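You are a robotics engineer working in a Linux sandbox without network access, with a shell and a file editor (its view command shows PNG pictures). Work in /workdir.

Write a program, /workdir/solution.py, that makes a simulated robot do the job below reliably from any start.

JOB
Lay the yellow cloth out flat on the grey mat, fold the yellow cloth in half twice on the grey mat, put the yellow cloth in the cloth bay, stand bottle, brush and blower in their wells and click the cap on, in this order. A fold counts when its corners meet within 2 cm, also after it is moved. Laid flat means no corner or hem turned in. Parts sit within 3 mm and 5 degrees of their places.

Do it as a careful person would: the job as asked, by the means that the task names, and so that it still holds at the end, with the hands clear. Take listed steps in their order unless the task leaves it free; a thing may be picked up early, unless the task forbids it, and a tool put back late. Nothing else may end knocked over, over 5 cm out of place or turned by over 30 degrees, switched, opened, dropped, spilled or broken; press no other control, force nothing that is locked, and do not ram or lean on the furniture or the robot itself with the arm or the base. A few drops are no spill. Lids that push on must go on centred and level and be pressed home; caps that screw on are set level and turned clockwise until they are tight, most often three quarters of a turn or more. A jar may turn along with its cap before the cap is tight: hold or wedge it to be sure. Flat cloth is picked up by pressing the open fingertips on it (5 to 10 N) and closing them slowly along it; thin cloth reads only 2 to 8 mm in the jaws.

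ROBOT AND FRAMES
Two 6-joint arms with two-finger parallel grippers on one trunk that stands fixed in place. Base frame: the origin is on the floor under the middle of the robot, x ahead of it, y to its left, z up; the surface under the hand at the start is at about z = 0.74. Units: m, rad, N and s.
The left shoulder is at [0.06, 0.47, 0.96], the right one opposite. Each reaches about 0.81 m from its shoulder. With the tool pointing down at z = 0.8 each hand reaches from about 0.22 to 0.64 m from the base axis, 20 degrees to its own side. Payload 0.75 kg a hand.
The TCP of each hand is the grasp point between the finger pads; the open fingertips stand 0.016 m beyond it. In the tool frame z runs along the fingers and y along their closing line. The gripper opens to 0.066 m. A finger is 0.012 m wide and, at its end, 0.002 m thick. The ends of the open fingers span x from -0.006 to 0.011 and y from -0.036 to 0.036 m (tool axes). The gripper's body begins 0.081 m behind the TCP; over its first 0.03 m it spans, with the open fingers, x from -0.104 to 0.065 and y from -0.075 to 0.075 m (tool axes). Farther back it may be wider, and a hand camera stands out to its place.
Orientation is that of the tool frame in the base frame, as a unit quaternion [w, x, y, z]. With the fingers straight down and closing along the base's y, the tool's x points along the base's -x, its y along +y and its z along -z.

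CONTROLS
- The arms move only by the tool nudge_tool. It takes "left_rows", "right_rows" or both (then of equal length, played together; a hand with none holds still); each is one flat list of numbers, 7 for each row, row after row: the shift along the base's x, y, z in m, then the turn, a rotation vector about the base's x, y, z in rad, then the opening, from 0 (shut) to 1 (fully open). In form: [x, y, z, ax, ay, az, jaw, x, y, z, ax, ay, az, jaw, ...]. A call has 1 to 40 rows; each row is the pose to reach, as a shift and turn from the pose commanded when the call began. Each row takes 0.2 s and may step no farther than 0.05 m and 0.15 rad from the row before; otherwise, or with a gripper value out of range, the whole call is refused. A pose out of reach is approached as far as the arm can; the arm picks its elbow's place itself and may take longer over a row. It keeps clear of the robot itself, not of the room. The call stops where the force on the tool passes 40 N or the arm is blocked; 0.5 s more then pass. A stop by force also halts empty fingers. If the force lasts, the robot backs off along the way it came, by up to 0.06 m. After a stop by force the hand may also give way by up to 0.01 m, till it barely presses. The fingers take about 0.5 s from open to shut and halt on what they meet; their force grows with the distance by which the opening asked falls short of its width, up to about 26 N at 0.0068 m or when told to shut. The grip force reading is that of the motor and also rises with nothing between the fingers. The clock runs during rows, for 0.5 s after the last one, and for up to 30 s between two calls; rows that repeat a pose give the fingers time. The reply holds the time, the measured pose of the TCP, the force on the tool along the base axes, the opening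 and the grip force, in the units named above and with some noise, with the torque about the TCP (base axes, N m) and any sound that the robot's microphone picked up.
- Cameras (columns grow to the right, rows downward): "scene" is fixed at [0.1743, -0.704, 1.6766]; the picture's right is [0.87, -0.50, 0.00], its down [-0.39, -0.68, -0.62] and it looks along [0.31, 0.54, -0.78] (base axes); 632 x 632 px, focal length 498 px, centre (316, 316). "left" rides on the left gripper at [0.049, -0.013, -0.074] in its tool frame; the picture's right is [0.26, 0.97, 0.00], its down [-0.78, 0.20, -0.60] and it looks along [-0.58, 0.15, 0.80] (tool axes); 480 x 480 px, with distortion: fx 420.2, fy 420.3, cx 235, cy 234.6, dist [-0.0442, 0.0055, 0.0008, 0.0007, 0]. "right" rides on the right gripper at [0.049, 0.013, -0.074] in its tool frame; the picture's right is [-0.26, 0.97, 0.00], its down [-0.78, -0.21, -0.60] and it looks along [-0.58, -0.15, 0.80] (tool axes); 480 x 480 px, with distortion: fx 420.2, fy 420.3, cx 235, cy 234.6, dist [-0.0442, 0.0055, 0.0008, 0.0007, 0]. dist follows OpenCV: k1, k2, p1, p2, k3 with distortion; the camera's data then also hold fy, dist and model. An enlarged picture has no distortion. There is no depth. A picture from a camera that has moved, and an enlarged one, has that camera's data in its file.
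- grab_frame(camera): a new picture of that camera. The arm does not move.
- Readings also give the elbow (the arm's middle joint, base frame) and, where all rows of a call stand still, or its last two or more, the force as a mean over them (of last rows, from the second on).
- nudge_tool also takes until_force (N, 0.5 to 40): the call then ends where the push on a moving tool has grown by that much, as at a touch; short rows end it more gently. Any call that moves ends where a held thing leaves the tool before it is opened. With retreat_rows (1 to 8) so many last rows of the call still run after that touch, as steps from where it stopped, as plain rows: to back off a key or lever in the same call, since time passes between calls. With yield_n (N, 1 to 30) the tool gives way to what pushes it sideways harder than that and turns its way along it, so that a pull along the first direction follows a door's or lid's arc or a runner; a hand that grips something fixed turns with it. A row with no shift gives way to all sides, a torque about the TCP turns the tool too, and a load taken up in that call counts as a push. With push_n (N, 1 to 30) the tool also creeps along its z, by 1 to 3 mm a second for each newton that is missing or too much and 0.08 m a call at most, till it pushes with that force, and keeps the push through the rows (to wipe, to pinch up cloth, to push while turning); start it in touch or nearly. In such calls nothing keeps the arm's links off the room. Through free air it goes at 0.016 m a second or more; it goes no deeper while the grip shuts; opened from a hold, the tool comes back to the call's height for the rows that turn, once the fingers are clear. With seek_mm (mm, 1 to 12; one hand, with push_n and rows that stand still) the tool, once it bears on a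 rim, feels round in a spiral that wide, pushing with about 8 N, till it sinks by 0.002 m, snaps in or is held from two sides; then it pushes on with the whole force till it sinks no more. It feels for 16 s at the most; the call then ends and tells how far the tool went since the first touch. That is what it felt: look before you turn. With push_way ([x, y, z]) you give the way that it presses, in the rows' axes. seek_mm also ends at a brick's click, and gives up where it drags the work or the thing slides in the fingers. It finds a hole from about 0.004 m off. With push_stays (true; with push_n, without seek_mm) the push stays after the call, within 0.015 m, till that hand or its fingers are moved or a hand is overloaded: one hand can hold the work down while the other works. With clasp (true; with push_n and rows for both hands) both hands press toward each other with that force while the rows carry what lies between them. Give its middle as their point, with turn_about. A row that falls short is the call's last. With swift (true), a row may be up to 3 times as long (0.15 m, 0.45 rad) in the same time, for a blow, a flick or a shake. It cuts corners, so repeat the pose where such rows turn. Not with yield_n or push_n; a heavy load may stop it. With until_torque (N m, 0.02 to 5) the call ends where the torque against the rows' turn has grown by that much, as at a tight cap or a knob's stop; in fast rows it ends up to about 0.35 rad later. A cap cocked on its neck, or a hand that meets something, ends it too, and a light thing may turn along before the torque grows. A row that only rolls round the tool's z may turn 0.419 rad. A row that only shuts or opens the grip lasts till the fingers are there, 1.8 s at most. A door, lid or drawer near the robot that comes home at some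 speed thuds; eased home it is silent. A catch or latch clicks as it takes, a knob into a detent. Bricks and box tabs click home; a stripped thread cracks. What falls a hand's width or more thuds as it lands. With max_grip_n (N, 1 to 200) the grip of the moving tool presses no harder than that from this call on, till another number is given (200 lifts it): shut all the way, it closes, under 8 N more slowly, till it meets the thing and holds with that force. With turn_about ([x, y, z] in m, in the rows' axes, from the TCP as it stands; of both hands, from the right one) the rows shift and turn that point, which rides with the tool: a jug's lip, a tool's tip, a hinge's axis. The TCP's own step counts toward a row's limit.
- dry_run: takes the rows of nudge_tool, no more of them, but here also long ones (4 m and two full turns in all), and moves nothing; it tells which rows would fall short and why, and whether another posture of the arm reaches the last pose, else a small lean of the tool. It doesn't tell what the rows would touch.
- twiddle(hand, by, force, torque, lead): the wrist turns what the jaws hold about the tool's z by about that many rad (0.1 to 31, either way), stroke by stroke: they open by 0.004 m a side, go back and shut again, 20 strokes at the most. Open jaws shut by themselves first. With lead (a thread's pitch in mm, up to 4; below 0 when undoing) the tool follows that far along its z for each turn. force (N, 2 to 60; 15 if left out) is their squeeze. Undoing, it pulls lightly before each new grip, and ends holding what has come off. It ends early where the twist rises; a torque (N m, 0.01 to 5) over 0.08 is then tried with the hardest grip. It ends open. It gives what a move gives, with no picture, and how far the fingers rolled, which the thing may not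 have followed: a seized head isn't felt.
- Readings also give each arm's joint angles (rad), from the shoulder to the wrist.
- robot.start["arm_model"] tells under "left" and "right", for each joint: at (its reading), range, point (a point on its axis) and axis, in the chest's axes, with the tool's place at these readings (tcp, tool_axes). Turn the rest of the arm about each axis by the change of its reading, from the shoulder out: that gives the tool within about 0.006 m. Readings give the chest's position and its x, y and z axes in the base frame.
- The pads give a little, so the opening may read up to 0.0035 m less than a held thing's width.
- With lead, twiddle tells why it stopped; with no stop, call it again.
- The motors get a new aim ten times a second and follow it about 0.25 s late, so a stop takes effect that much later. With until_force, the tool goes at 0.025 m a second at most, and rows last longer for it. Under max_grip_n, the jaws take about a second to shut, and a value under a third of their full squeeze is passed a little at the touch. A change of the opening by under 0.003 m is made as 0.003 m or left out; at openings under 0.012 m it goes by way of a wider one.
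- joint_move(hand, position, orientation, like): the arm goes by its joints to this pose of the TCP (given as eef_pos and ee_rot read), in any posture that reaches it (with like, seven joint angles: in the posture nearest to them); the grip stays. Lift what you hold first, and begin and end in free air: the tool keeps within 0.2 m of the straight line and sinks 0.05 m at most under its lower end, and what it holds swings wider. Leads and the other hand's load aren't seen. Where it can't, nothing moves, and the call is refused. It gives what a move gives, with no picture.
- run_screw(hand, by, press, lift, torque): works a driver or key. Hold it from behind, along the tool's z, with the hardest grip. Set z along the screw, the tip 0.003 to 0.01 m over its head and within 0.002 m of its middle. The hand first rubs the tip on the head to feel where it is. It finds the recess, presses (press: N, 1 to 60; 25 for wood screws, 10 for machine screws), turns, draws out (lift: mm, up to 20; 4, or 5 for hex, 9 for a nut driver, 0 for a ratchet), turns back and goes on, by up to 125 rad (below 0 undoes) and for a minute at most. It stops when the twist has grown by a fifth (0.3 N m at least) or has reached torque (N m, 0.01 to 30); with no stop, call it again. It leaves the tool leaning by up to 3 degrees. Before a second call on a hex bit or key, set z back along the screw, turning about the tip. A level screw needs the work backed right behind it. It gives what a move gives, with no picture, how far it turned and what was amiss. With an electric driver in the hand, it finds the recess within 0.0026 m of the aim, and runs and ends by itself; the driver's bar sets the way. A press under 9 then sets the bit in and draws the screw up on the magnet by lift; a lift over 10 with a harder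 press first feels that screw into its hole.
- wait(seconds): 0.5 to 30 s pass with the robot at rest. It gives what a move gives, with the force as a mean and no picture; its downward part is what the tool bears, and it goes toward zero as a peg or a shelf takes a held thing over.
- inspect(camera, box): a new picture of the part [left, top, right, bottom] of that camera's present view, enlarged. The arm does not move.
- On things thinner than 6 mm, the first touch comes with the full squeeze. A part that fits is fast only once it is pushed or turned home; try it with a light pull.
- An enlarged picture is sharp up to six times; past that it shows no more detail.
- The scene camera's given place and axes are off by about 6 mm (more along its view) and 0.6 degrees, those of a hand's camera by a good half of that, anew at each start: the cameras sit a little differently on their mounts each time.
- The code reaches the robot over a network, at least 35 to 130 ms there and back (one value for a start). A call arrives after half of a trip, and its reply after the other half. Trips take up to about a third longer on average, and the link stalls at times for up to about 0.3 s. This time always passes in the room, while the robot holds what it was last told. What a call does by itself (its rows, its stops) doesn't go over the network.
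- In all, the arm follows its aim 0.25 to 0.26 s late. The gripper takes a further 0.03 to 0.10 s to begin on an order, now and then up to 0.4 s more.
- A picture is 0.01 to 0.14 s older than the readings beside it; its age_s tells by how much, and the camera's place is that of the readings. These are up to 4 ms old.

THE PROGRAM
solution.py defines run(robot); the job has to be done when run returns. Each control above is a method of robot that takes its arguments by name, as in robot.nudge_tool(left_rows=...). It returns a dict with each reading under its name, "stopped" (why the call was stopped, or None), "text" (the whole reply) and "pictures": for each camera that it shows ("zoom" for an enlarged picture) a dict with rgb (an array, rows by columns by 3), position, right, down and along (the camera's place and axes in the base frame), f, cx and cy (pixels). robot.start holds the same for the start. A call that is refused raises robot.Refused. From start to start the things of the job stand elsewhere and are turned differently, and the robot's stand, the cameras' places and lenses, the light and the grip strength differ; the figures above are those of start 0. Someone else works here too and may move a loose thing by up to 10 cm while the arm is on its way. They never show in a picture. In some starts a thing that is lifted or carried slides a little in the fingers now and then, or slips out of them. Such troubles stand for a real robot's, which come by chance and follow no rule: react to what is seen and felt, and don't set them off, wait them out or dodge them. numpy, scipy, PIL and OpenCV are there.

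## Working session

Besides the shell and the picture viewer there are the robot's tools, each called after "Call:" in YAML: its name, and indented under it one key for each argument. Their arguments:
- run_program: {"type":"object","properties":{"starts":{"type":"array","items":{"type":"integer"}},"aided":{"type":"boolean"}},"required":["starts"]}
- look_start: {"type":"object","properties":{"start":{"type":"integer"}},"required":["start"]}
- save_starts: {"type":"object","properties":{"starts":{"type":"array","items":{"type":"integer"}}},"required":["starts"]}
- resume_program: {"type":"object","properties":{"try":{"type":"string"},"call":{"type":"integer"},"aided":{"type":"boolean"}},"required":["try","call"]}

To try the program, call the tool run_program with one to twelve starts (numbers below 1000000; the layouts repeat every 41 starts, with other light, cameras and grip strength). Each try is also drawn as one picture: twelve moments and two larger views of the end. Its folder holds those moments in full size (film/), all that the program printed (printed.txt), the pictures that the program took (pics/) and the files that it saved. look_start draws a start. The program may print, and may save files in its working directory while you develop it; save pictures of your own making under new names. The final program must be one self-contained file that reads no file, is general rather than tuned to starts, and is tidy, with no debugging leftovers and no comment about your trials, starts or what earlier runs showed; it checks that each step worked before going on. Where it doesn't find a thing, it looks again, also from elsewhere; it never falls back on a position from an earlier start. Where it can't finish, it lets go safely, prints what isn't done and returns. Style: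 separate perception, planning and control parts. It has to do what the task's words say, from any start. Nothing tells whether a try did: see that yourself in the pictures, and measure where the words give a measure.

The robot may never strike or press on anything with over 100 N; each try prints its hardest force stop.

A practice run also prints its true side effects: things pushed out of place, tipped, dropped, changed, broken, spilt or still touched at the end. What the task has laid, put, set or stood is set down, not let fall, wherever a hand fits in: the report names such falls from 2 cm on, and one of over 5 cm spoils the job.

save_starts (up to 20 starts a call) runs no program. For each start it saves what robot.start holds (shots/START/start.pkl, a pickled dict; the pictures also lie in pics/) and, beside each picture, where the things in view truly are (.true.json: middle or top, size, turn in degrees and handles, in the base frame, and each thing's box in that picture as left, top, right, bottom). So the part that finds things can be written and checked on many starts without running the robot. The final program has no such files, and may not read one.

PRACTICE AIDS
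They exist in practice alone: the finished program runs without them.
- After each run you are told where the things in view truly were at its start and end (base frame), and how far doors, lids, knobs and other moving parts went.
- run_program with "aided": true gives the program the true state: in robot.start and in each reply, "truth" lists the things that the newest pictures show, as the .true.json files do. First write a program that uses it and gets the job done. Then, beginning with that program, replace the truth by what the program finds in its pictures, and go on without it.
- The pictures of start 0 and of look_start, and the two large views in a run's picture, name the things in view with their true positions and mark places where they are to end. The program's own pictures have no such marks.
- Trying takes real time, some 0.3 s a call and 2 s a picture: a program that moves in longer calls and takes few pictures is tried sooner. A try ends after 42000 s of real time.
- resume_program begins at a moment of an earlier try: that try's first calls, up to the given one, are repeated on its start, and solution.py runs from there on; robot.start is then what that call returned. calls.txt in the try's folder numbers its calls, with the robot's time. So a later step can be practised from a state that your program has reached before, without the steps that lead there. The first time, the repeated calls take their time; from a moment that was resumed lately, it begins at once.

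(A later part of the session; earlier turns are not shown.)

```bash
cd /workdir; ls; wc -l src/*.py; cat queue/all.py; ls runs | tail -15; df -h /workdir | tail -1
```

```text
dev
pics
queue
runs
shots
solution.py
src
src_048
src_049
src_051
src_052
src_053
src_062
src_067
src_073
start0
    57 src/a_head.py
   187 src/b_kin.py
   458 src/c_calib.py
   220 src/d_cloth.py
   353 src/e_parts.py
   155 src/k_plan.py
   465 src/l_plan_cloth.py
   111 src/l_plan_parts.py
   234 src/m_control.py
   587 src/n_cloth.py
   279 src/o_parts.py
    52 src/p_survey.py
   100 src/q_job.py
  3258 total
begin(850)
d.force={176:1,167:1,173:2,190:2,181:2,184:2}.get(seed,3)
full()
070_start48
071_start48
072_start48
073_start167
073_start171
073_start173
073_start176
073_start178
073_start179
073_start181
073_start184
073_start188
073_start190
073_start195
073_start198
/dev/vda        252G  5.4G   76G   7% /
```

```bash
cd /workdir; cat src/n_cloth.py
```

```text
# ======================================================================================================
# Control: the cloth
# ======================================================================================================
class Tidying:
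    """What has been tried on the cloth since it was last laid."""

    def __init__(self):
        self.draws, self.unskews, self.swept, self.drawn_near = 0, 0, set(), False
        self.way, self.trailed = 1, {}  # of the last draw: its way, and what the faulty corners at its trailing end lacked
        self.laid_skew = None


class ClothWork:
    """Spreads, folds and stows the cloth."""

    def __init__(self, rig):
        self.rig, self.room, self.calibration = rig, rig.room, rig.calibration
        self.middle = self.calibration.mat([0.0, 0.3, TABLE])  # where the cloth is looked for first
        self.worn, self.opposite = [], False  # where corners were last let go, and whether they were opposite ones
        self.turned = False  # whether the last lay turned the cloth over, which leaves the held hem folded on top
        self.tried = Tidying()
        self.trust_corners = False  # whether the cloth has already been laid anew for a corner that looked blunt
        self.missed = LEVEL  # where a close look last failed to show a tip
        self.views = []  # each hand's last picture for an outline
        self.held = {}  # by hand: the bearing that the held tip points to, from the bearing that the hand faces

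    # ------------------------------------------------------------------------------------------ looking
    def outline(self, hands=HANDS, distance=0.46, z=TABLE + 0.002):
        """The cloth's outline, from as many pictures as it takes to see all round it."""
        rig, views = self.rig, []
        elsewhere = [self.calibration.mat([x, y, TABLE]) for x, y in ((0, 0), (0, 0.35), (0, -0.3), (0, 0.6), (0.25, 0.35))]
        targets = {hand: self.middle - 0.03 * unit(at_height(self.middle - SHOULDER[hand], 0)) for hand in hands}
        for tries in range(8):
            views += rig.sight(targets, distance, swing=0.4 * (tries % 3 - 1) * (tries > 1))
            outline = Outline(views, self.calibration, z)
            if not outline.found and not elsewhere:
                break
            wanted = [elsewhere.pop(0)] if not outline.found else [
                gap for gap in outline.gaps() if all(norm(gap - rig.tip(hand)) > 0.12 for hand in self.held)]
            if outline.found:
                self.middle, self.views = outline.centre, list({view.camera: view for view in views}.values())
                if not wanted or tries >= 3:
                    return outline
            targets = {min(hands, key=lambda hand: norm(point - SHOULDER[hand])): point for point in wanted[::-1]}
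        raise Failed("the cloth is not to be seen")

    def close_look(self, hand, z=TABLE + 0.004):
        return Outline([self.rig.look(hand)], self.calibration, z)

    def blunt_corners(self, square):
        """The places of the corners that enlarged pictures show cut short."""
        rig, places, self.angles = self.rig, [], []
        views = self.views + [rig.look("scene")]
        for place in (0, 16, 32, 48):
            corner, angles = square.rim[place], {}
            if square.lack[place] > 0.02 or place in self.tried.swept and square.lack[place] < 0.0065:
                continue
            for view in views:
                if top_view(view, circle(*corner[:2], 0.012, TABLE, 6), self.calibration.arm)[1].all():
                    angle = Outline([rig.magnify(view, corner)], self.calibration, detail=corner).bluntness(corner)
                    self.angles.append((place, view.camera, angle))
                    angles.update({} if angle is None else {view.camera: angle})
            if angles and (min(angles.values()) > 2.16 or angles.get("scene", 0) > 2.27):
                places.append(place)
        return places

    # ------------------------------------------------------------------------------------------ holding
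    def holds(self):
        return {hand: Hold.of(hand, self.rig.tool(hand)) for hand in self.held}

    def grips(self, hand):
        return 0.0006 < self.rig.opening[hand] < 0.012

    def approach(self, holds, jaws=None):
        """Bring the hands over their holds, open unless `jaws` says otherwise; an idle hand gets out of the way."""
        goals = {hand: self.rig.arm(hand).joints(hover_over(hold)) for hand, hold in holds.items()}
        goals.update({hand: resting_joints(self.room, hand) for hand in HANDS if hand not in holds and hand not in self.held})
        self.rig.travel(goals, hold=1, jaws=jaws or {hand: 1.0 for hand in holds})

    def touch(self, holds, jaws, push):
        """From the hover, set the fingertips down and press."""
        rig = self.rig
        rig.glide({hand: [hold.pose.shifted(0.016 * UP)] for hand, hold in holds.items()}, 0.08, jaws=jaws)
        rig.settle({hand: hold.pose.shifted(0.013 * UP) for hand, hold in holds.items()}, 0.002, 2)
        rig.glide({hand: [hold.pose.shifted(0.002 * UP)] for hand, hold in holds.items()}, 0.05)
        rig.grip(jaws, 3, push_n=push, push_way=[0, 0, -1])

    def pinch(self, holds, jaws, push=6.0, rows=4):
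        """Press the fingertips down and close them over so many rows."""
        rig = self.rig
        self.touch(holds, jaws, push)
        for _ in range(2):
            closing = {hand: [(1e-4 * (k % 2) * UP, LEVEL, max(0, rig.jaw[hand] * (1 - (k + 1) / rows))) for k in range(rows + 2)]
                       for hand in holds}
            if not rig.send(closing):
                break
        self.held.update({hand: 0.0 for hand in holds})

    def slide_jaws(self, stays, jaw, rows, still=1, rise=0.0, lean=0.0, **options):
        """Open or shut the jaws while one finger keeps its place: the one on the side `stays`, by hand.

        Meanwhile that finger rises by `rise`, and the hand leans towards it by `lean`."""
        rig, tracks, jaws = self.rig, {}, {}
        times = np.minimum(1, np.arange(1, rows + still + 1) / rows)
        for hand, way in stays.items():
            start, first = Hold.of(hand, rig.tool(hand)), max(rig.jaw[hand], rig.opening[hand] / JAW_SPAN)
            side = np.sign(start.pose.r[:, 1] @ way)
            pivot = start.tip + side * max(first * JAW_SPAN, 0.003) / 2 * start.pose.r[:, 1]
            tracks[hand], jaws[hand] = [], first + times * (jaw - first)
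            for t, opening in zip(times, jaws[hand] * JAW_SPAN):
                hold = start.at(start.tip, start.lean + lean * t ** 2 * way)
                hold = hold.at(pivot + t ** 2 * rise * UP - side * max(opening, 0.003) / 2 * hold.pose.r[:, 1])
                tracks[hand].append(rig.arm(hand).joints(hold.pose, rig.joints[hand]))
            if any(q is None for q in tracks[hand]):
                return rig.grip({hand: jaw for hand in stays}, rows, **options)
        return rig.play({hand: np.array(track) for hand, track in tracks.items()}, jaws, **options)

    def pinch_tips(self, tips, turn=0.0):
        """Pinch tips of the cloth, after a close look at each; a pinch that comes up empty is tried wider."""
        rig = self.rig
        joints = rig.joints if self.held else None
        plans = {hand: plan_tip_pinch(self.room, hand, tip, turn, joints) for hand, tip in tips.items()}
        if None in plans.values():
            raise Failed("a corner is out of reach")
        holds = {hand: plan[0] for hand, plan in plans.items()}
        self.approach(holds)
        for hand, tip in tips.items():
            close = Outline([rig.look(hand)], self.calibration)
            near = [other for other in (close.tips if close.found else []) if norm(other.point - tip.point) < 0.025]
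            if near:
                shift = min(near, key=lambda other: norm(other.point - tip.point) - 0.01 * other.score).point - tip.point
                moved = holds[hand].at(holds[hand].tip + shift)
                holds[hand] = moved if rig.arm(hand).joints(moved.pose) is not None else holds[hand]
            elif (not close.found or norm(close.points - tip.point).min() > 0.035) and norm(tip.point - self.missed) > 0.02:
                self.missed = tip.point
                raise Failed("the corner is no longer there")
        self.pinch(holds, {hand: tip.opening / JAW_SPAN for hand, tip in tips.items()})
        again = {hand: hold.at(hold.tip - 0.011 * tips[hand].out) for hand, hold in holds.items() if not self.grips(hand)}
        if again:
            rig.withdraw(again, 0.02)
            self.pinch(again, {hand: tips[hand].opening / JAW_SPAN + 0.12 for hand in again}, 8.0)
        if not all(self.grips(hand) for hand in holds):
            raise Failed("a pinch came up empty")
        self.held.update({hand: bearing(tip.out) - holds[hand].facing for hand, tip in tips.items()})

    def carry(self, stages, speed=0.14):
        """Move the holding hands through stages; fails if the cloth leaves one of them."""
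        rig = self.rig
        poses = plan_carry(self.room, rig.joints, stages)
        for _ in range(3):
            stopped = rig.glide(poses, speed)
            if not all(self.grips(hand) for hand in poses):
                raise Failed("the cloth slipped out")
            if not stopped:
                return
            reached = np.sum([[rig.tool(hand).gap(pose)[0] for pose in way] for hand, way in poses.items()], 0).argmin()
            poses = {hand: way[min(reached + 1, len(way) - 1):] for hand, way in poses.items()}
        raise Failed("the hands were stopped: " + stopped)

    def lay(self, ends, way, length, travel, trail, fullness=1.6, speed=0.11):
        """Lift the cloth clear, and lay it along `way` until the hands are at `ends`."""
        for less in np.arange(0, 0.12, 0.015):
            stages = lay_stages(ends, way, length, travel - less, trail, fullness)
            if can_hold(self.room, stages[0]):
                break
        rising = blend(self.holds(), stages[0], 0.15)
        self.carry([{hand: hold.at(at_height(hold.tip, stages[0][hand].tip[2])) for hand, hold in rising.items()}, stages[0]])
        self.rig.wait(0.8)
        self.carry(stages[1:], speed)

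    def release(self, jaw, away=None):
        """Open the holding hands, each moving `away` meanwhile, and draw them back along their fingers."""
        rig, hands = self.rig, list(self.held)
        self.held = {}
        if away:
            rig.shift({hand: [away[hand]] for hand in hands}, 0.03, {hand: jaw for hand in hands})
        else:
            rig.grip({hand: jaw for hand in hands}, 2)
        rig.withdraw(hands)

    def put_down(self):
        """After a failure: lower what is still held to the table, and let go."""
        empty = {hand: self.held.pop(hand) for hand in list(self.held) if not self.grips(hand)}
        if empty:
            self.rig.grip({hand: 0.5 for hand in empty})
            self.rig.withdraw(empty)
        if len(self.held) == 1:
            self.rig.rest(*(hand for hand in HANDS if hand not in self.held))
        holds = self.holds()
        if holds:
            middle = np.mean([hold.tip for hold in holds.values()], 0)
            height = middle[2] - TABLE
            goal = np.array([self.calibration.mat.p[0] - 0.08, 0.0 if len(holds) == 2 else -0.1 * SIDE[next(iter(holds))], 0.0])
            shift = at_height(goal - middle, 0) * min(1.0, height / 0.1) if height > 0.03 else LEVEL
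            self.carry([{hand: hold.at(at_height(hold.tip + shift, TABLE + 0.012)) for hand, hold in holds.items()}])
            self.worn = [self.rig.tip(hand) for hand in holds]
            self.release(0.6)

    # ---------------------------------------------------------------------------------------- spreading
    def span(self):
        return norm(self.rig.tip("left") - self.rig.tip("right"))

    def corner_holds(self, middle, way, span, height):
        """Holds for two corners that lead the cloth along `way`, each hand turned as its corner would have it."""
        holds = {}
        for hand, hold in self.holds().items():
            tip = at_height(middle - SIDE[hand] * span / 2 * LEFTWARD, TABLE + height)
            facing = hold.facing + wrap(bearing(way - SIDE[hand] * LEFTWARD) - hold.facing - self.held[hand])
            home = bearing(tip - SHOULDER[hand])
            holds[hand] = Hold(tip, np.clip(facing, home - 2.2, home + 2.2))
        return holds

    def take_from_heap(self, outline):
        """Draw the likeliest corner out to the right, and take the end of the hem that trails from it as well."""
        rig, mat = self.rig, self.calibration.mat
        hand, tip = first_corner(self.room, outline, self.worn)
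        self.pinch_tips({hand: tip})
        place = np.array([mat.p[0] - 0.07, -0.03, TABLE])
        if hand == "left":
            self.drag("left", place + 0.012 * UP, 0.1)
            self.release(0.6)
            self.middle = place + 0.12 * LEFTWARD
            self.pinch_tips({"right": self.outline(["left"], 0.4).tip_near(place - 0.02 * LEFTWARD)})
        for hang in (True,) if self.worn else (False, True):
            self.drag("right", place - (0.17 if hang else 0.07) * LEFTWARD + 0.07 * UP, 0.07, 0.5 * LEFTWARD, hang)
            self.middle = at_height(rig.tip("right") + 0.17 * LEFTWARD, TABLE)
            outline = self.outline(["left"], 0.42)
            tip = second_corner(self.room, outline, rig.tip("right"), rig.joints, hang)
            if tip is not None:
                self.pinch_tips({"left": tip})
                return outline
        raise Failed("no second corner is in reach")

    def drag(self, hand, goal, lift, lean=LEVEL, hang=False):
        """Lift a held tip and draw it to the goal, where it points to the right. With `hang`, the cloth first hangs from it."""
        hold = self.holds()[hand]
        home = bearing(goal - SHOULDER[hand])
        end = Hold(goal, np.clip(hold.facing + wrap(-np.pi / 2 - hold.facing - self.held[hand]), home - 1.9, home + 1.9), lean)
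        if hang:
            self.lay({hand: end}, -LEFTWARD, 0.29, 0.36, 0.0, speed=0.16)
        else:
            ways = [hold.towards(end, t) for t in (0.25, 0.7)]
            self.carry([{hand: way.at(at_height(way.tip, TABLE + lift))} for way in ways] + [{hand: end}])

    def stretch(self, middle, way):
        """Draw the two held corners apart until the cloth between them is taut. Gives their distance."""
        self.carry([self.corner_holds(middle, way, max(0.2, min(self.span(), 0.27)), 0.1)])
        for _ in range(10):
            before = self.span()
            self.rig.grip({"left": 0.0}, 10, push_n=3, push_way=[0, 1, 0])
            if not all(self.grips(hand) for hand in HANDS):
                raise Failed("the cloth slipped out")
            if self.span() < before + 0.006 or self.span() > 0.35:
                break
        return self.span()

    def spread_once(self, outline, square):
        """Take two corners, let the cloth hang from them, and lay it down again, with each face up in turn.
< truncated lines 259-346 >
... its worst fault trails, or else the way that there is room for."""
        tried = self.tried
        worst = square.rim[max(faults, key=lambda place: square.lack[place])] if faults and tried.draws else LEVEL
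        goals = {way: draw_goal(self.room, square, way, 0.01 + 2 * square.lack.max()) for way in (1, -1)}
        way = 1 if worst[0] < square.pose.p[0] else -1
        tried.way = way if way * (goals[way] - square.pose.p)[0] > 0.012 else -way
        tried.draws += 1
        self.draw(outline, square, goals[tried.way])
        tried.trailed = {place: square.lack[place] for place in ((0, 48) if tried.way > 0 else (16, 32)) if place in faults}

    def tidy(self, outline, square):
        """The next step with cloth that lies about square. Gives whether it needs none."""
        tried, lack = self.tried, square.lack
        faults = square.faults(0.008 + 0.0007 * tried.draws)
        if self.turned:  # the corners that are to be held next must be open
            ears = [place for place in faults if place % 16 == 0 and 0.012 < lack[place] < 0.035 and square.support > 0.55
                    and all(norm(square.rim[place] - point) > 0.09 for point in self.worn)]
            self.sweep_corners(square, ears) or self.spread_once(outline, square)
            return False
        hopeless = tried.drawn_near or square.support < 0.42 or max(lack[8], lack[40]) > 0.025
        ears = [place for place in faults if place % 16 == 0 and lack[place] < 0.04 and (place in tried.trailed or tried.draws >= 2)]
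        if not hopeless and self.sweep_corners(square, ears):
            return False
        blunt = [] if hopeless or self.trust_corners or square.support < 0.6 or faults and not tried.draws else self.blunt_corners(square)
        stuck = any(lack[place] > max(0.0125, 0.8 * before) for place, before in tried.trailed.items())
        if hopeless or stuck or blunt and tried.draws >= 2 or faults and lack.max() > (0.07, 0.05, 0.035, 0.02, 0)[min(tried.draws, 4)]:
            self.trust_corners |= bool(blunt) and not faults
            self.spread_once(outline, square)
            return False
        tried.laid_skew = square.skew if tried.laid_skew is None else tried.laid_skew
        skew = square.skew + np.clip(0.8 * tried.laid_skew, -0.0175, 0.0175)  # some of the skew comes back in folding
        if faults or blunt or (not tried.draws and lack.max() > 0.006) or (tried.draws < 6 and not self.on_mat(outline.points)):
            self.draw_over(outline, square, faults + blunt)
        elif abs(skew) > 0.016 and tried.unskews < 2:
            tried.unskews += 1
            self.stroke(plan_unskew(self.room, outline, square, skew + 0.019 * np.sign(skew)))
        else:
            return True
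        return False

    def spread(self, deadline):
        """Lay the cloth and tidy it, again and again, until it is flat on the mat. Gives its outline."""
        self.tried, self.trust_corners = Tidying(), False
        while self.rig.clock < deadline:
            outline = self.outline()
            trusted = -unit(np.mean(self.worn, 0) - outline.centre) if self.worn and not self.tried.draws else self.tried.way * AHEAD
            square = Square(outline, trusted) if outline.area > 0.62 * CLOTH_SIDE ** 2 else None
            try:
                if square is None or square.support < 0.3:
                    self.spread_once(outline, None)
                elif self.tidy(outline, square):
                    return outline
            except Failed as trouble:
                print("spreading:", trouble)
                self.put_down()
        raise Failed("the cloth does not lie flat")

    # ------------------------------------------------------------------------------------------ folding
    def fold_first(self, outline):
        """Pinch the cloth at the middles of its left and right edges, lift it, turn it, and lay both halves down together.

        The strip then points at the robot, with its fold on the right."""
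        sheet = Sheet(outline)
        near_right, far_right, far_left, near_left = sheet.corners
        edges = {"left": (near_left + far_left) / 2, "right": (near_right + far_right) / 2}
        drift = {"left": -0.002, "right": 0.0055}  # of a pinch, ahead
        points = {hand: edge + SIDE[hand] * 0.011 * sheet.across - drift[hand] * sheet.ahead for hand, edge in edges.items()}
        holds = plan_fold_pinches(self.room, points, np.pi / 2)
        self.approach(holds)
        offsets = [self.close_look(hand).offset(edge, -SIDE[hand] * sheet.across) for hand, edge in edges.items()]
        if any(offset is None or abs(offset) > 0.008 for offset in offsets):
            raise Failed("the cloth is no longer there")
        self.pinch(holds, {hand: 0.55 for hand in HANDS})
        self.rig.shift({hand: [0.012 * UP] for hand in HANDS}, 0.02)
        if not all(self.grips(hand) for hand in holds):
            raise Failed("a pinch came up empty")
        crease, turn = strip_place(self.room), wrap(np.pi - bearing(points["left"] - points["right"]))
        ends = {hand: Hold(crease + SIDE[hand] * self.span() / 2 * AHEAD + 0.008 * UP, hold.facing + turn) for hand, hold in holds.items()}
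        self.lay(ends, -LEFTWARD, 0.142, 0.175, 0.45, 1.8)
        self.release(0.2, {hand: -0.004 * LEFTWARD for hand in HANDS})
        self.middle = crease + 0.065 * LEFTWARD

    def scoop(self, hand, scoop, skim):
        """From the hover, feel for the mat, skim over it in under the edge, and shut the upper finger on the cloth."""
        rig, floor = self.rig, 0.0
        rig.glide({hand: [scoop.pose(-0.016, 0.012)]}, 0.08)
        for _ in range(2):
            aim = floor - 0.003
            rig.glide({hand: [scoop.pose(-0.016, aim)]}, 0.04)
            floor = rig.tip(hand)[2] - scoop.pose(0, 0)(TIP)[2]
            if floor > aim + 0.0015:
                break
        for depth in (-0.013, scoop.depth / 2, scoop.depth):
            rig.glide({hand: [scoop.pose(depth, floor + skim + 0.25 * max(0, depth - 0.008))]}, 0.03)
        if self.slide_jaws({hand: -scoop.inward}, 0.0, 4, still=2, rise=0.003):
            rig.grip({hand: 0.0}, 2)
        self.held[hand] = 0.0

    def clamp(self, hand, scoop, thinnest, thickest):
        """Scoop, each time skimming lower, until the jaws read a thickness between these."""
        rig = self.rig
        for skim in (0.001, -0.001, -0.002):
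            if hand in self.held:
                self.slip_out(hand, scoop, 0.0)
                rig.glide({hand: [scoop.hover]}, 0.06, jaws={hand: scoop.opening / JAW_SPAN})
            self.scoop(hand, scoop, skim)
            if thinnest < rig.opening[hand] < thickest:
                break

    def clamp_corner(self, strip):
        """Clamp both layers of the strip's open near corner with the left hand. Gives the scoop.

        They lie too flat for that, so the right hand first gathers them into an arch."""
        rig, way, across, corner = self.rig, strip.ahead, strip.across, strip.corners[3]
        spare = np.clip(2 * (strip.sides[3] - STRIP_WIDTH), 0, 0.012)  # how far one layer may lie short of the other
        for look in (True, False):
            scoop = plan_scoop(self.room, "left", corner + 0.029 * way, -across, way, 0.03 + spare, 0.014 + spare)
            helper = Hold(scoop.edge - (0.027 + scoop.depth) * across, bearing(across), 0.45 * across)
            if look:
                rig.travel({"left": rig.arm("left").joints(scoop.hover), "right": rig.arm("right").joints(hover_over(helper))},
                           hold=1, jaws={"left": scoop.opening / JAW_SPAN, "right": 1.0})
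                corner = self.close_look("right").corner(corner, -way, across)
                if corner is None:
                    raise Failed("the cloth is no longer there")
        self.touch({"right": helper}, {"right": 0.76}, 6.0)
        rig.grip({"right": 0.545}, 3)
        self.clamp("left", scoop, 0.0018, 0.0055)
        rig.shift({"right": [0.006 * UP]}, 0.03)
        rig.grip({"right": 1.0})
        rig.withdraw(["right"])
        if not self.grips("left"):
            raise Failed("a clamp came up empty")
        return scoop

    def fold_second(self, outline):
        """Turn the strip's near end over on to its far end, with a clamp on each side."""
        rig, strip = self.rig, Sheet(outline)
        way, across = strip.ahead, strip.across
        left = self.clamp_corner(strip)
        right = Scoop(strip.corners[0] + 0.024 * way, across, way, 0.036, 0.03, slant=0.0)
        self.pinch_edge("right", right.edge, across, right.opening / JAW_SPAN)
        rig.glide({"left": [rig.tool("left").shifted(0.008 * UP + 0.004 * across)],
                   "right": [plan_lean_over(self.room, "right", rig.tip("right") + 0.012 * UP - 0.008 * across, right)]}, 0.06)
        overhang = 0.019 * way + (0.0155 + left.depth / 2) * across  # of the held corners beyond the left fingertips, in the end
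        back, flips = plan_flips(self.room, rig.joints, {"left": left, "right": right}, strip.corners[2] - 0.003 * way - 0.002 * across - overhang)
        if back:
            rig.shift({hand: [-back * way] for hand in HANDS}, 0.05)
        rig.glide({hand: poses[:13] for hand, poses in flips.items()}, 0.1)
        rig.glide({hand: [pose.shifted(0.005 * UP) for pose in poses[13:]] for hand, poses in flips.items()}, 0.06)
        self.meet_corner({hand: poses[-1] for hand, poses in flips.items()}, overhang, strip)
        if not all(self.grips(hand) for hand in HANDS):
            raise Failed("the cloth slipped out")
        self.let_out(left, right)
        self.middle = strip.centre + CLOTH_SIDE / 4 * way

    def meet_corner(self, poses, overhang, strip):
        """Shift both hands from about these poses, until the left one is seen to hold its corners over the far ones."""
        rig, planned, shift = self.rig, poses["left"](TIP), LEVEL
        for step in range(4):
            corner = far_corner(rig.look("left"), rig.tip("left") + overhang, strip.ahead, strip.across)
            miss = -0.015 * strip.ahead if corner is None else at_height(corner - overhang - rig.tip("left"), 0)
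            if step and norm(miss) < 0.003:
                break
            wanted = at_height(rig.tip("left") + miss - planned, 0)
            wanted *= min(1.0, 0.04 / (norm(wanted) + 1e-9))
            shift = next((by for by in np.linspace(wanted, shift, 4) if all(
                straight_path(rig.arm(hand), rig.joints[hand], [pose.shifted(by)]) is not None for hand, pose in poses.items())), shift)
            rig.glide({hand: [pose.shifted(shift)] for hand, pose in poses.items()}, 0.04, hold=1)

    def let_out(self, left, right):
        """Let the folded side go first, then the corners."""
        self.slip_out("right", right, 0.022)
        self.slip_out("left", left, 0.004)
        self.rig.shift({hand: [0.028 * UP + share * left.inward for share in (0, -0.01, -0.02)] for hand in HANDS}, 0.06)
        self.rig.withdraw(HANDS, 0.03)

    def slip_out(self, hand, scoop, rise):
        """Open a clamp a little, and draw it out sideways."""
        del self.held[hand]
        self.slide_jaws({hand: -scoop.inward}, 0.25, 3)
        self.rig.shift({hand: [rise * UP - (scoop.depth + 0.016) * unit(at_height(self.rig.tool(hand).r[:, 2], 0))]}, 0.04)

    def pinch_edge(self, hand, edge, inward, jaw):
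        """Press one fingertip on the cloth and keep it there, while the other pushes the edge against it."""
        rig = self.rig
        for push in (6.0, 5.0, 7.0):
            self.approach({hand: plan_edge_pinch(self.room, hand, edge, inward, jaw * JAW_SPAN)})
            offset = self.close_look(hand, z=TABLE + 0.008).offset(edge, -inward, 0.012)
            if offset is None:
                raise Failed("the cloth is no longer there")
            self.touch({hand: plan_edge_pinch(self.room, hand, edge - offset * inward, inward, jaw * JAW_SPAN)}, {hand: jaw}, push)
            self.slide_jaws({hand: inward}, 0.0, 7, still=2, lean=0.2)
            if self.grips(hand):
                self.held[hand] = 0.0
                return
            rig.shift({hand: [0.006 * UP]}, 0.03, {hand: max(0.3, rig.opening[hand] / JAW_SPAN)})
            rig.withdraw([hand], 0.04)
        raise Failed("a pinch came up empty")

    # ------------------------------------------------------------------------------------------ stowing
    def clamp_square(self, square):
        """Clamp all layers of the folded cloth at its closed corner, while the left hand holds it down if it can."""
        rig, corner, inward = self.rig, square.corners[0], unit(square.ahead + square.across)
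        points = [corner + across * square.across + ahead * square.ahead for ahead in (0.075, 0.05, 0.025) for across in (0.11, 0.13)]
        pin = plan_pin(self.room, "left", points, -0.3 * square.across)
        aside = rig.arm("left").joints(hover_over(pin)) if pin else resting_joints(self.room, "left")
        for look in (True, False):
            scoop = plan_scoop(self.room, "right", corner, inward, np.cross(inward, UP), 0.048, 0.034)
            if look:
                rig.travel({"right": rig.arm("right").joints(scoop.hover), "left": aside},
                           hold=1, jaws={"right": scoop.opening / JAW_SPAN, "left": 0.0})
                seen = self.close_look("right").corner(corner, -square.ahead, -square.across)
                if seen is None:
                    raise Failed("the cloth is no longer there")
                corner = (corner + seen) / 2 if norm(seen - corner) < 0.012 else seen
        if pin:
            self.touch({"left": pin}, {"left": 0.0}, 5.0)
        self.clamp("right", scoop, 0.0028, 0.011)
        if pin:
            rig.withdraw(["left"], 0.08)
        if not self.grips("right"):
            raise Failed("a clamp came up empty")

    def stow(self, outline):
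        """Take the folded cloth by its closed corner, and draw it over the case's wall into the bay."""
        self.clamp_square(Sheet(outline))
        self.carry(stow_stages(self.room, self.holds()["right"]), 0.08)
        self.release(0.35, {"right": 0.004 * UP - 0.006 * unit(self.holds()["right"].lean)})
        self.middle = self.room.case([0, 0, TABLE])

    def shake_out(self, outline, corner, jaw=0.6):
        """Lift badly folded cloth by its top layer near an open corner, so that it falls open, and lay it down."""
        hold = plan_shake(self.room, Sheet(outline), corner)
        self.approach({"right": hold})
        self.pinch({"right": hold}, {"right": jaw})
        if not self.grips("right"):
            raise Failed("a pinch came up empty")
        place = cloth_place(self.room, -1)
        self.drag("right", at_height(place - 0.06 * LEFTWARD, TABLE + 0.012), 0.0, hang=True)
        self.worn, self.opposite, self.turned = [self.rig.tip("right")], False, False
        self.release(0.6)
        self.middle = place + 0.05 * LEFTWARD
```

```bash
cd /workdir; sed -n 257,348p src/n_cloth.py; cat src/q_job.py src/p_survey.py
```

```text
    def spread_once(self, outline, square):
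        """Take two corners, let the cloth hang from them, and lay it down again, with each face up in turn.

        What is turned under comes on top when the cloth is turned over, and there it unrolls as it trails."""
        if square is not None:
            candidates = side_candidates(outline, square, self.worn, self.turned)
            if square.support > 0.5 and not self.tried.drawn_near and norm(square.pose.p - near_place(self.room)) > 0.02:
                good = [pair for pair in candidates if pair[0] > 0.35 * max(other[0] for other in candidates)]
                if choose_pair(self.room, good, outline.centre) is None:
                    self.tried.drawn_near = True
                    return self.draw(outline, square, near_place(self.room))
        elif self.opposite:
            candidates = apex_candidates(outline, self.worn)
        elif not self.worn or Sheet(outline).excess(CLOTH_SIDE, STRIP_WIDTH) < 0.03:
            candidates = []  # an untouched heap, or doubled cloth that would stay so between two hands
        else:
            candidates = edge_candidates(outline, self.worn, self.turned)
        tips, self.opposite, self.tried = choose_pair(self.room, candidates, outline.centre), False, Tidying()
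        if tips is None:
            self.turned = False
            outline = self.take_from_heap(outline)
        else:
            self.pinch_tips(tips, edge_turn(tips))
        out = AHEAD if leads_ahead(self.rig.tip("left"), self.rig.tip("right"), outline.centre) else -AHEAD
        middle = cloth_place(self.room, -1)
        span = 0.305 - sum(0.014 if tip.square else 0.022 for tip in (tips or {}).values())
        if square is None or tips is None or self.span() < span - 0.02:
            span = self.stretch(np.array([middle[0], -0.02, 0]), out) - 0.008
            if span > 0.33:
                self.carry([self.corner_holds(np.array([middle[0], -0.02, 0]) + 0.04 * out, out, span, 0.012)])
                self.worn, self.opposite = [self.rig.tip(hand) - 0.015 * SIDE[hand] * LEFTWARD for hand in HANDS], True
                self.turned = False
                self.release(0.6)
                return
        self.turned = not self.turned
        way = -out if self.turned else out
        for end, travel in lay_places(self.room, way, not self.turned):
            ends = self.corner_holds(end, out, span - 0.006, 0.016 if self.turned else 0.006)
            if can_hold(self.room, ends):
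                break
        self.lay(ends, way, 0.275 if self.turned else 0.285, travel, 0.3 * (way[0] < 0), 1.25, 0.15)
        self.worn = [end.tip + 0.01 * unit(way - SIDE[hand] * LEFTWARD) for hand, end in ends.items()]
        self.release(0.5)
        self.middle = at_height(end - 0.14 * way, TABLE)

    def stroke(self, strokes):
        """Press the shut fingertips down and slide them along."""
        rig = self.rig
        firsts, shut = {hand: first for hand, (first, _) in strokes.items()}, {hand: 0.0 for hand in strokes}
        self.approach(firsts, shut)
        self.touch(firsts, shut, 5.0)
        for _ in range(3):
            rig.glide({hand: [last.at(at_height(last.tip, rig.tip(hand)[2])).pose] for hand, (_, last) in strokes.items()},
                      0.05, push_n=5.0, push_way=[0, 0, -1])
            if all(norm((rig.tip(hand) - last.tip)[:2]) < 0.002 for hand, (_, last) in strokes.items()):
                break
        rig.glide({hand: [rig.tool(hand).shifted(0.015 * UP), hover_over(last)] for hand, (_, last) in strokes.items()}, 0.1)

    def sweep(self, hand, first, last):
        """Push a corner that is turned in on top back out with a skimming finger, and bend its crease the other way."""
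        rig, jaws = self.rig, {hand: 0.032 / JAW_SPAN}
        self.approach({hand: first}, jaws)
        rig.glide({hand: [first.pose.shifted(0.011 * UP)]}, 0.08)
        rig.settle({hand: first.pose.shifted(0.011 * UP)}, 0.002, 2)
        rig.glide({hand: [last.pose.shifted(0.011 * UP)]}, 0.05)
        rig.glide({hand: [last.pose]}, 0.04)
        rig.grip(jaws, 3, push_n=6.0, push_way=[0, 0, -1])
        rig.grip({hand: 0.025 / JAW_SPAN}, 3)
        rig.shift({hand: [0.03 * UP, 0.02 * UP]}, 0.08)
        rig.withdraw([hand], 0.025)

    def sweep_corners(self, square, places):
        """Sweep those of these corners that are in reach and have not been swept. Gives whether there were any."""
        plans = {place: plan_sweep(self.room, square, place) for place in places if place not in self.tried.swept}
        for place, plan in plans.items():
            if plan:
                self.tried.swept.add(place)
                self.sweep(*plan)
        return any(plans.values())

    def draw(self, outline, square, middle):
        """Draw the cloth over the mat. That pulls out its pleats, and unrolls what is turned under at its trailing end."""
        self.stroke(plan_drag(self.room, outline, square, middle))
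        self.worn, self.middle = [point + middle - square.pose.p for point in self.worn], middle

    def on_mat(self, points):
        return np.abs(self.calibration.mat.inv()(points)[:, :2]).max() < MAT_HALF + 0.003

    def draw_over(self, outline, square, faults):
        """Draw the cloth so that its worst fault trails, or else the way that there is room for."""
        tried = self.tried
        worst = square.rim[max(faults, key=lambda place: square.lack[place])] if faults and tried.draws else LEVEL
# ======================================================================================================
# The job
# ======================================================================================================
class Job:
    """The steps in their order. Each begins with a look at what the one before has left."""
    CLOTH_TIME = 1500  # s; after that the cloth is given up
    REFOLD_TIME = 1000  # s; after that a doubtful fold is let stand

    def __init__(self, robot):
        self.rig = Rig(robot)
        self.cloth = self.parts = None
        self.stage = 0  # of the cloth: 0 not folded, 1 folded once, 2 folded twice, 3 brought to the bay
        self.doubts = []
        self.undone = ["lay the cloth flat, fold it twice and put it in the bay"] + [
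            f"stand the {name} in its well" for name in WELLS] + ["click the cap on"]

    def check_fold(self, outline, deep, allowed, what):
        """Whether the cloth has the outline of an even fold; late in the job, a fair one will do."""
        excess = Sheet(outline).excess(deep, STRIP_WIDTH)
        if excess > allowed and self.rig.clock > self.REFOLD_TIME and excess < 0.06:
            self.doubts.append(f"{what} may be uneven")
            return True
        return excess <= allowed

    def start_anew(self, outline, open_corner, why):
        self.cloth.shake_out(outline, open_corner)
        self.stage = 0
        raise Failed(why)

    def advance_cloth(self):
        """The cloth's next step. Gives whether it is seen folded in the bay."""
        cloth, room = self.cloth, self.rig.room
        if self.stage == 0:
            self.doubts = []
            cloth.fold_first(cloth.spread(self.CLOTH_TIME))
        elif self.stage == 1:
            outline = cloth.outline(distance=0.38)
            if not self.check_fold(outline, CLOTH_SIDE - 0.003, 0.028, "the first fold"):
                self.start_anew(outline, 3, "the first fold is uneven")
            cloth.fold_second(outline)
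        elif self.stage == 2:
            self.parts.find_case()
            outline = cloth.outline(distance=0.3)
            if not self.check_fold(outline, STRIP_WIDTH + 0.002, 0.022, "the second fold"):
                self.start_anew(outline, 2, "the second fold is uneven")
            cloth.stow(outline)
        else:
            self.parts.find_case()
            outline = cloth.outline(["right"], 0.3, BAY_FLOOR + 0.004)
            inside = np.abs(room.case.inv()(outline.points[outline.known])[:, :2]).max() < BAY_HALF + 0.006
            if not (inside and self.check_fold(outline, STRIP_WIDTH + 0.002, 0.02, "the cloth in the bay")):
                self.start_anew(outline, 2, "it does not lie well in the bay")
            return True
        self.stage += 1
        return False

    def pack_cloth(self):
        """A step that fails is tried again; cloth that is not as that step needs it is spread anew."""
        failures = 0
        while True:
            try:
                if self.advance_cloth():
                    break
                failures = 0
            except Failed as trouble:
                print("the cloth:", trouble)
                self.cloth.put_down()
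                failures += 1
                if self.rig.clock > self.CLOTH_TIME or failures > 8:
                    raise
                self.stage = self.stage if failures < 4 else 0
        self.rig.room.bay_filled = True

    def do(self):
        self.parts = PartWork(self.rig, survey(self.rig))
        self.cloth = ClothWork(self.rig)
        self.parts.clear_the_way()
        self.pack_cloth()
        self.undone.pop(0)
        for name in PROFILES:
            self.parts.seat(name)
            self.undone.pop(0)

    def stand_clear(self):
        """Set down what is still held, and take the hands away."""
        for step in ([self.cloth.put_down, lambda: self.rig.rest(*HANDS)] if self.cloth else []):
            try:
                step()
            except (Failed, self.rig.robot.Refused) as trouble:
                print("standing clear:", trouble)


def run(robot):
    job = Job(robot)
    try:
        job.do()
    except (Failed, robot.Refused) as trouble:
        print("Stopped:", trouble)
    job.stand_clear()
    print("; ".join(["Not done: " + ", ".join(job.undone) if job.undone else "Done"] + job.doubts))
# ======================================================================================================
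# Control: the first look round
# ======================================================================================================
# Looks as (x, y of the target, distance, swing, tilt, roll): the right hand's in the case's frame, the left's in the mat's.
SURVEY = [{"right": (-0.13, 0.0, 0.42, 0.0, -0.35, 0.0), "left": (0.0, 0.12, 0.42, 0.0, -0.3, 0.0)},
          {"right": (-0.12, -0.13, 0.38, -0.8, -0.15, 0.0)},
          {"right": (-0.12, 0.13, 0.38, 0.7, -0.15, 0.0), "left": (0.0, 0.1, 0.33, 0.5, 0.2, -0.5)},
          {"right": (0.05, 0.0, 0.3, -0.7, 0.0, -0.3), "left": (-0.05, 0.1, 0.3, -0.5, 0.1, 0.6)},
          {"right": (0.0, 0.3, 0.3, 0.3, 0.2, -0.6), "left": (0.0, 0.2, 0.4, -0.2, -0.2, -0.3)}]


def survey(rig):
    """Find the mat, the case and the leaflet, and calibrate both arms. Gives the pictures taken."""
    views = [rig.view(camera, picture) for camera, picture in rig.robot.start["pictures"].items()]
    arms = {hand: rig.arm(hand) for hand in HANDS}
    places = find_fixtures(views, arms)
    for hand in HANDS:
        if rig.joints[hand][2] < 0.4:
            rig.bend(hand)
    for facing in (0.0, 0.6, -0.6):
        if places is None:
            rig.follow({hand: joint_path(rig.joints[hand], arms[hand].joints(Pose([0.36, -0.3 * SIDE[hand], 1.1], tool_turn(facing))))
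                        for hand in HANDS}, hold=1)
            views += [rig.look(camera) for camera in ("scene",) + HANDS]
            places = find_fixtures(views, arms)
    if places is None:
        raise Failed("the mat and the case are not to be seen")
    calibration = rig.calibration = Calibration(*places)
    room = rig.room = Room(calibration)
    for view in sorted(views, key=lambda view: view.camera != "scene"):
        if view.camera in HANDS:
            calibration.add_fingers(view)
        calibration.add(view)
    frames = {"right": "case", "left": "mat"}
    for looks in SURVEY:
        goals = {}
        for hand, (x, y, distance, *how) in looks.items():
            target = calibration.fixtures[frames[hand]]([x, y, TABLE])
            goal = plan_view(room, hand, target, distance, {**rig.joints, **goals} if goals else None, *how)
            goals.update({} if goal is None else {hand: goal})
        views += rig.look_from(goals)
    leaflet = find_leaflet(views, calibration)
    if leaflet is not None:
        room.leaflet, room.leaflet_half = leaflet, LEAFLET_HALF + 0.02
    for x, roll in ((0.33, 0.0), (0.5, 2.7)):  # the postures of the second fold
        holds = {hand: Hold([x, -0.07 - 0.13 * SIDE[hand], 0.93], -SIDE[hand] * roll, 0.75 * SIDE[hand] * LEFTWARD) for hand in HANDS}
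        goals = {hand: room.admits(hand, hold.pose, JAW_SPAN, 0.03) for hand, hold in holds.items()}
        views += rig.look_from({hand: goal for hand, goal in goals.items() if goal is not None})
    for view in views:
        view.pose = calibration.camera_pose(view)
    calibration.grey = mat_grey(views, calibration)
    return views
```

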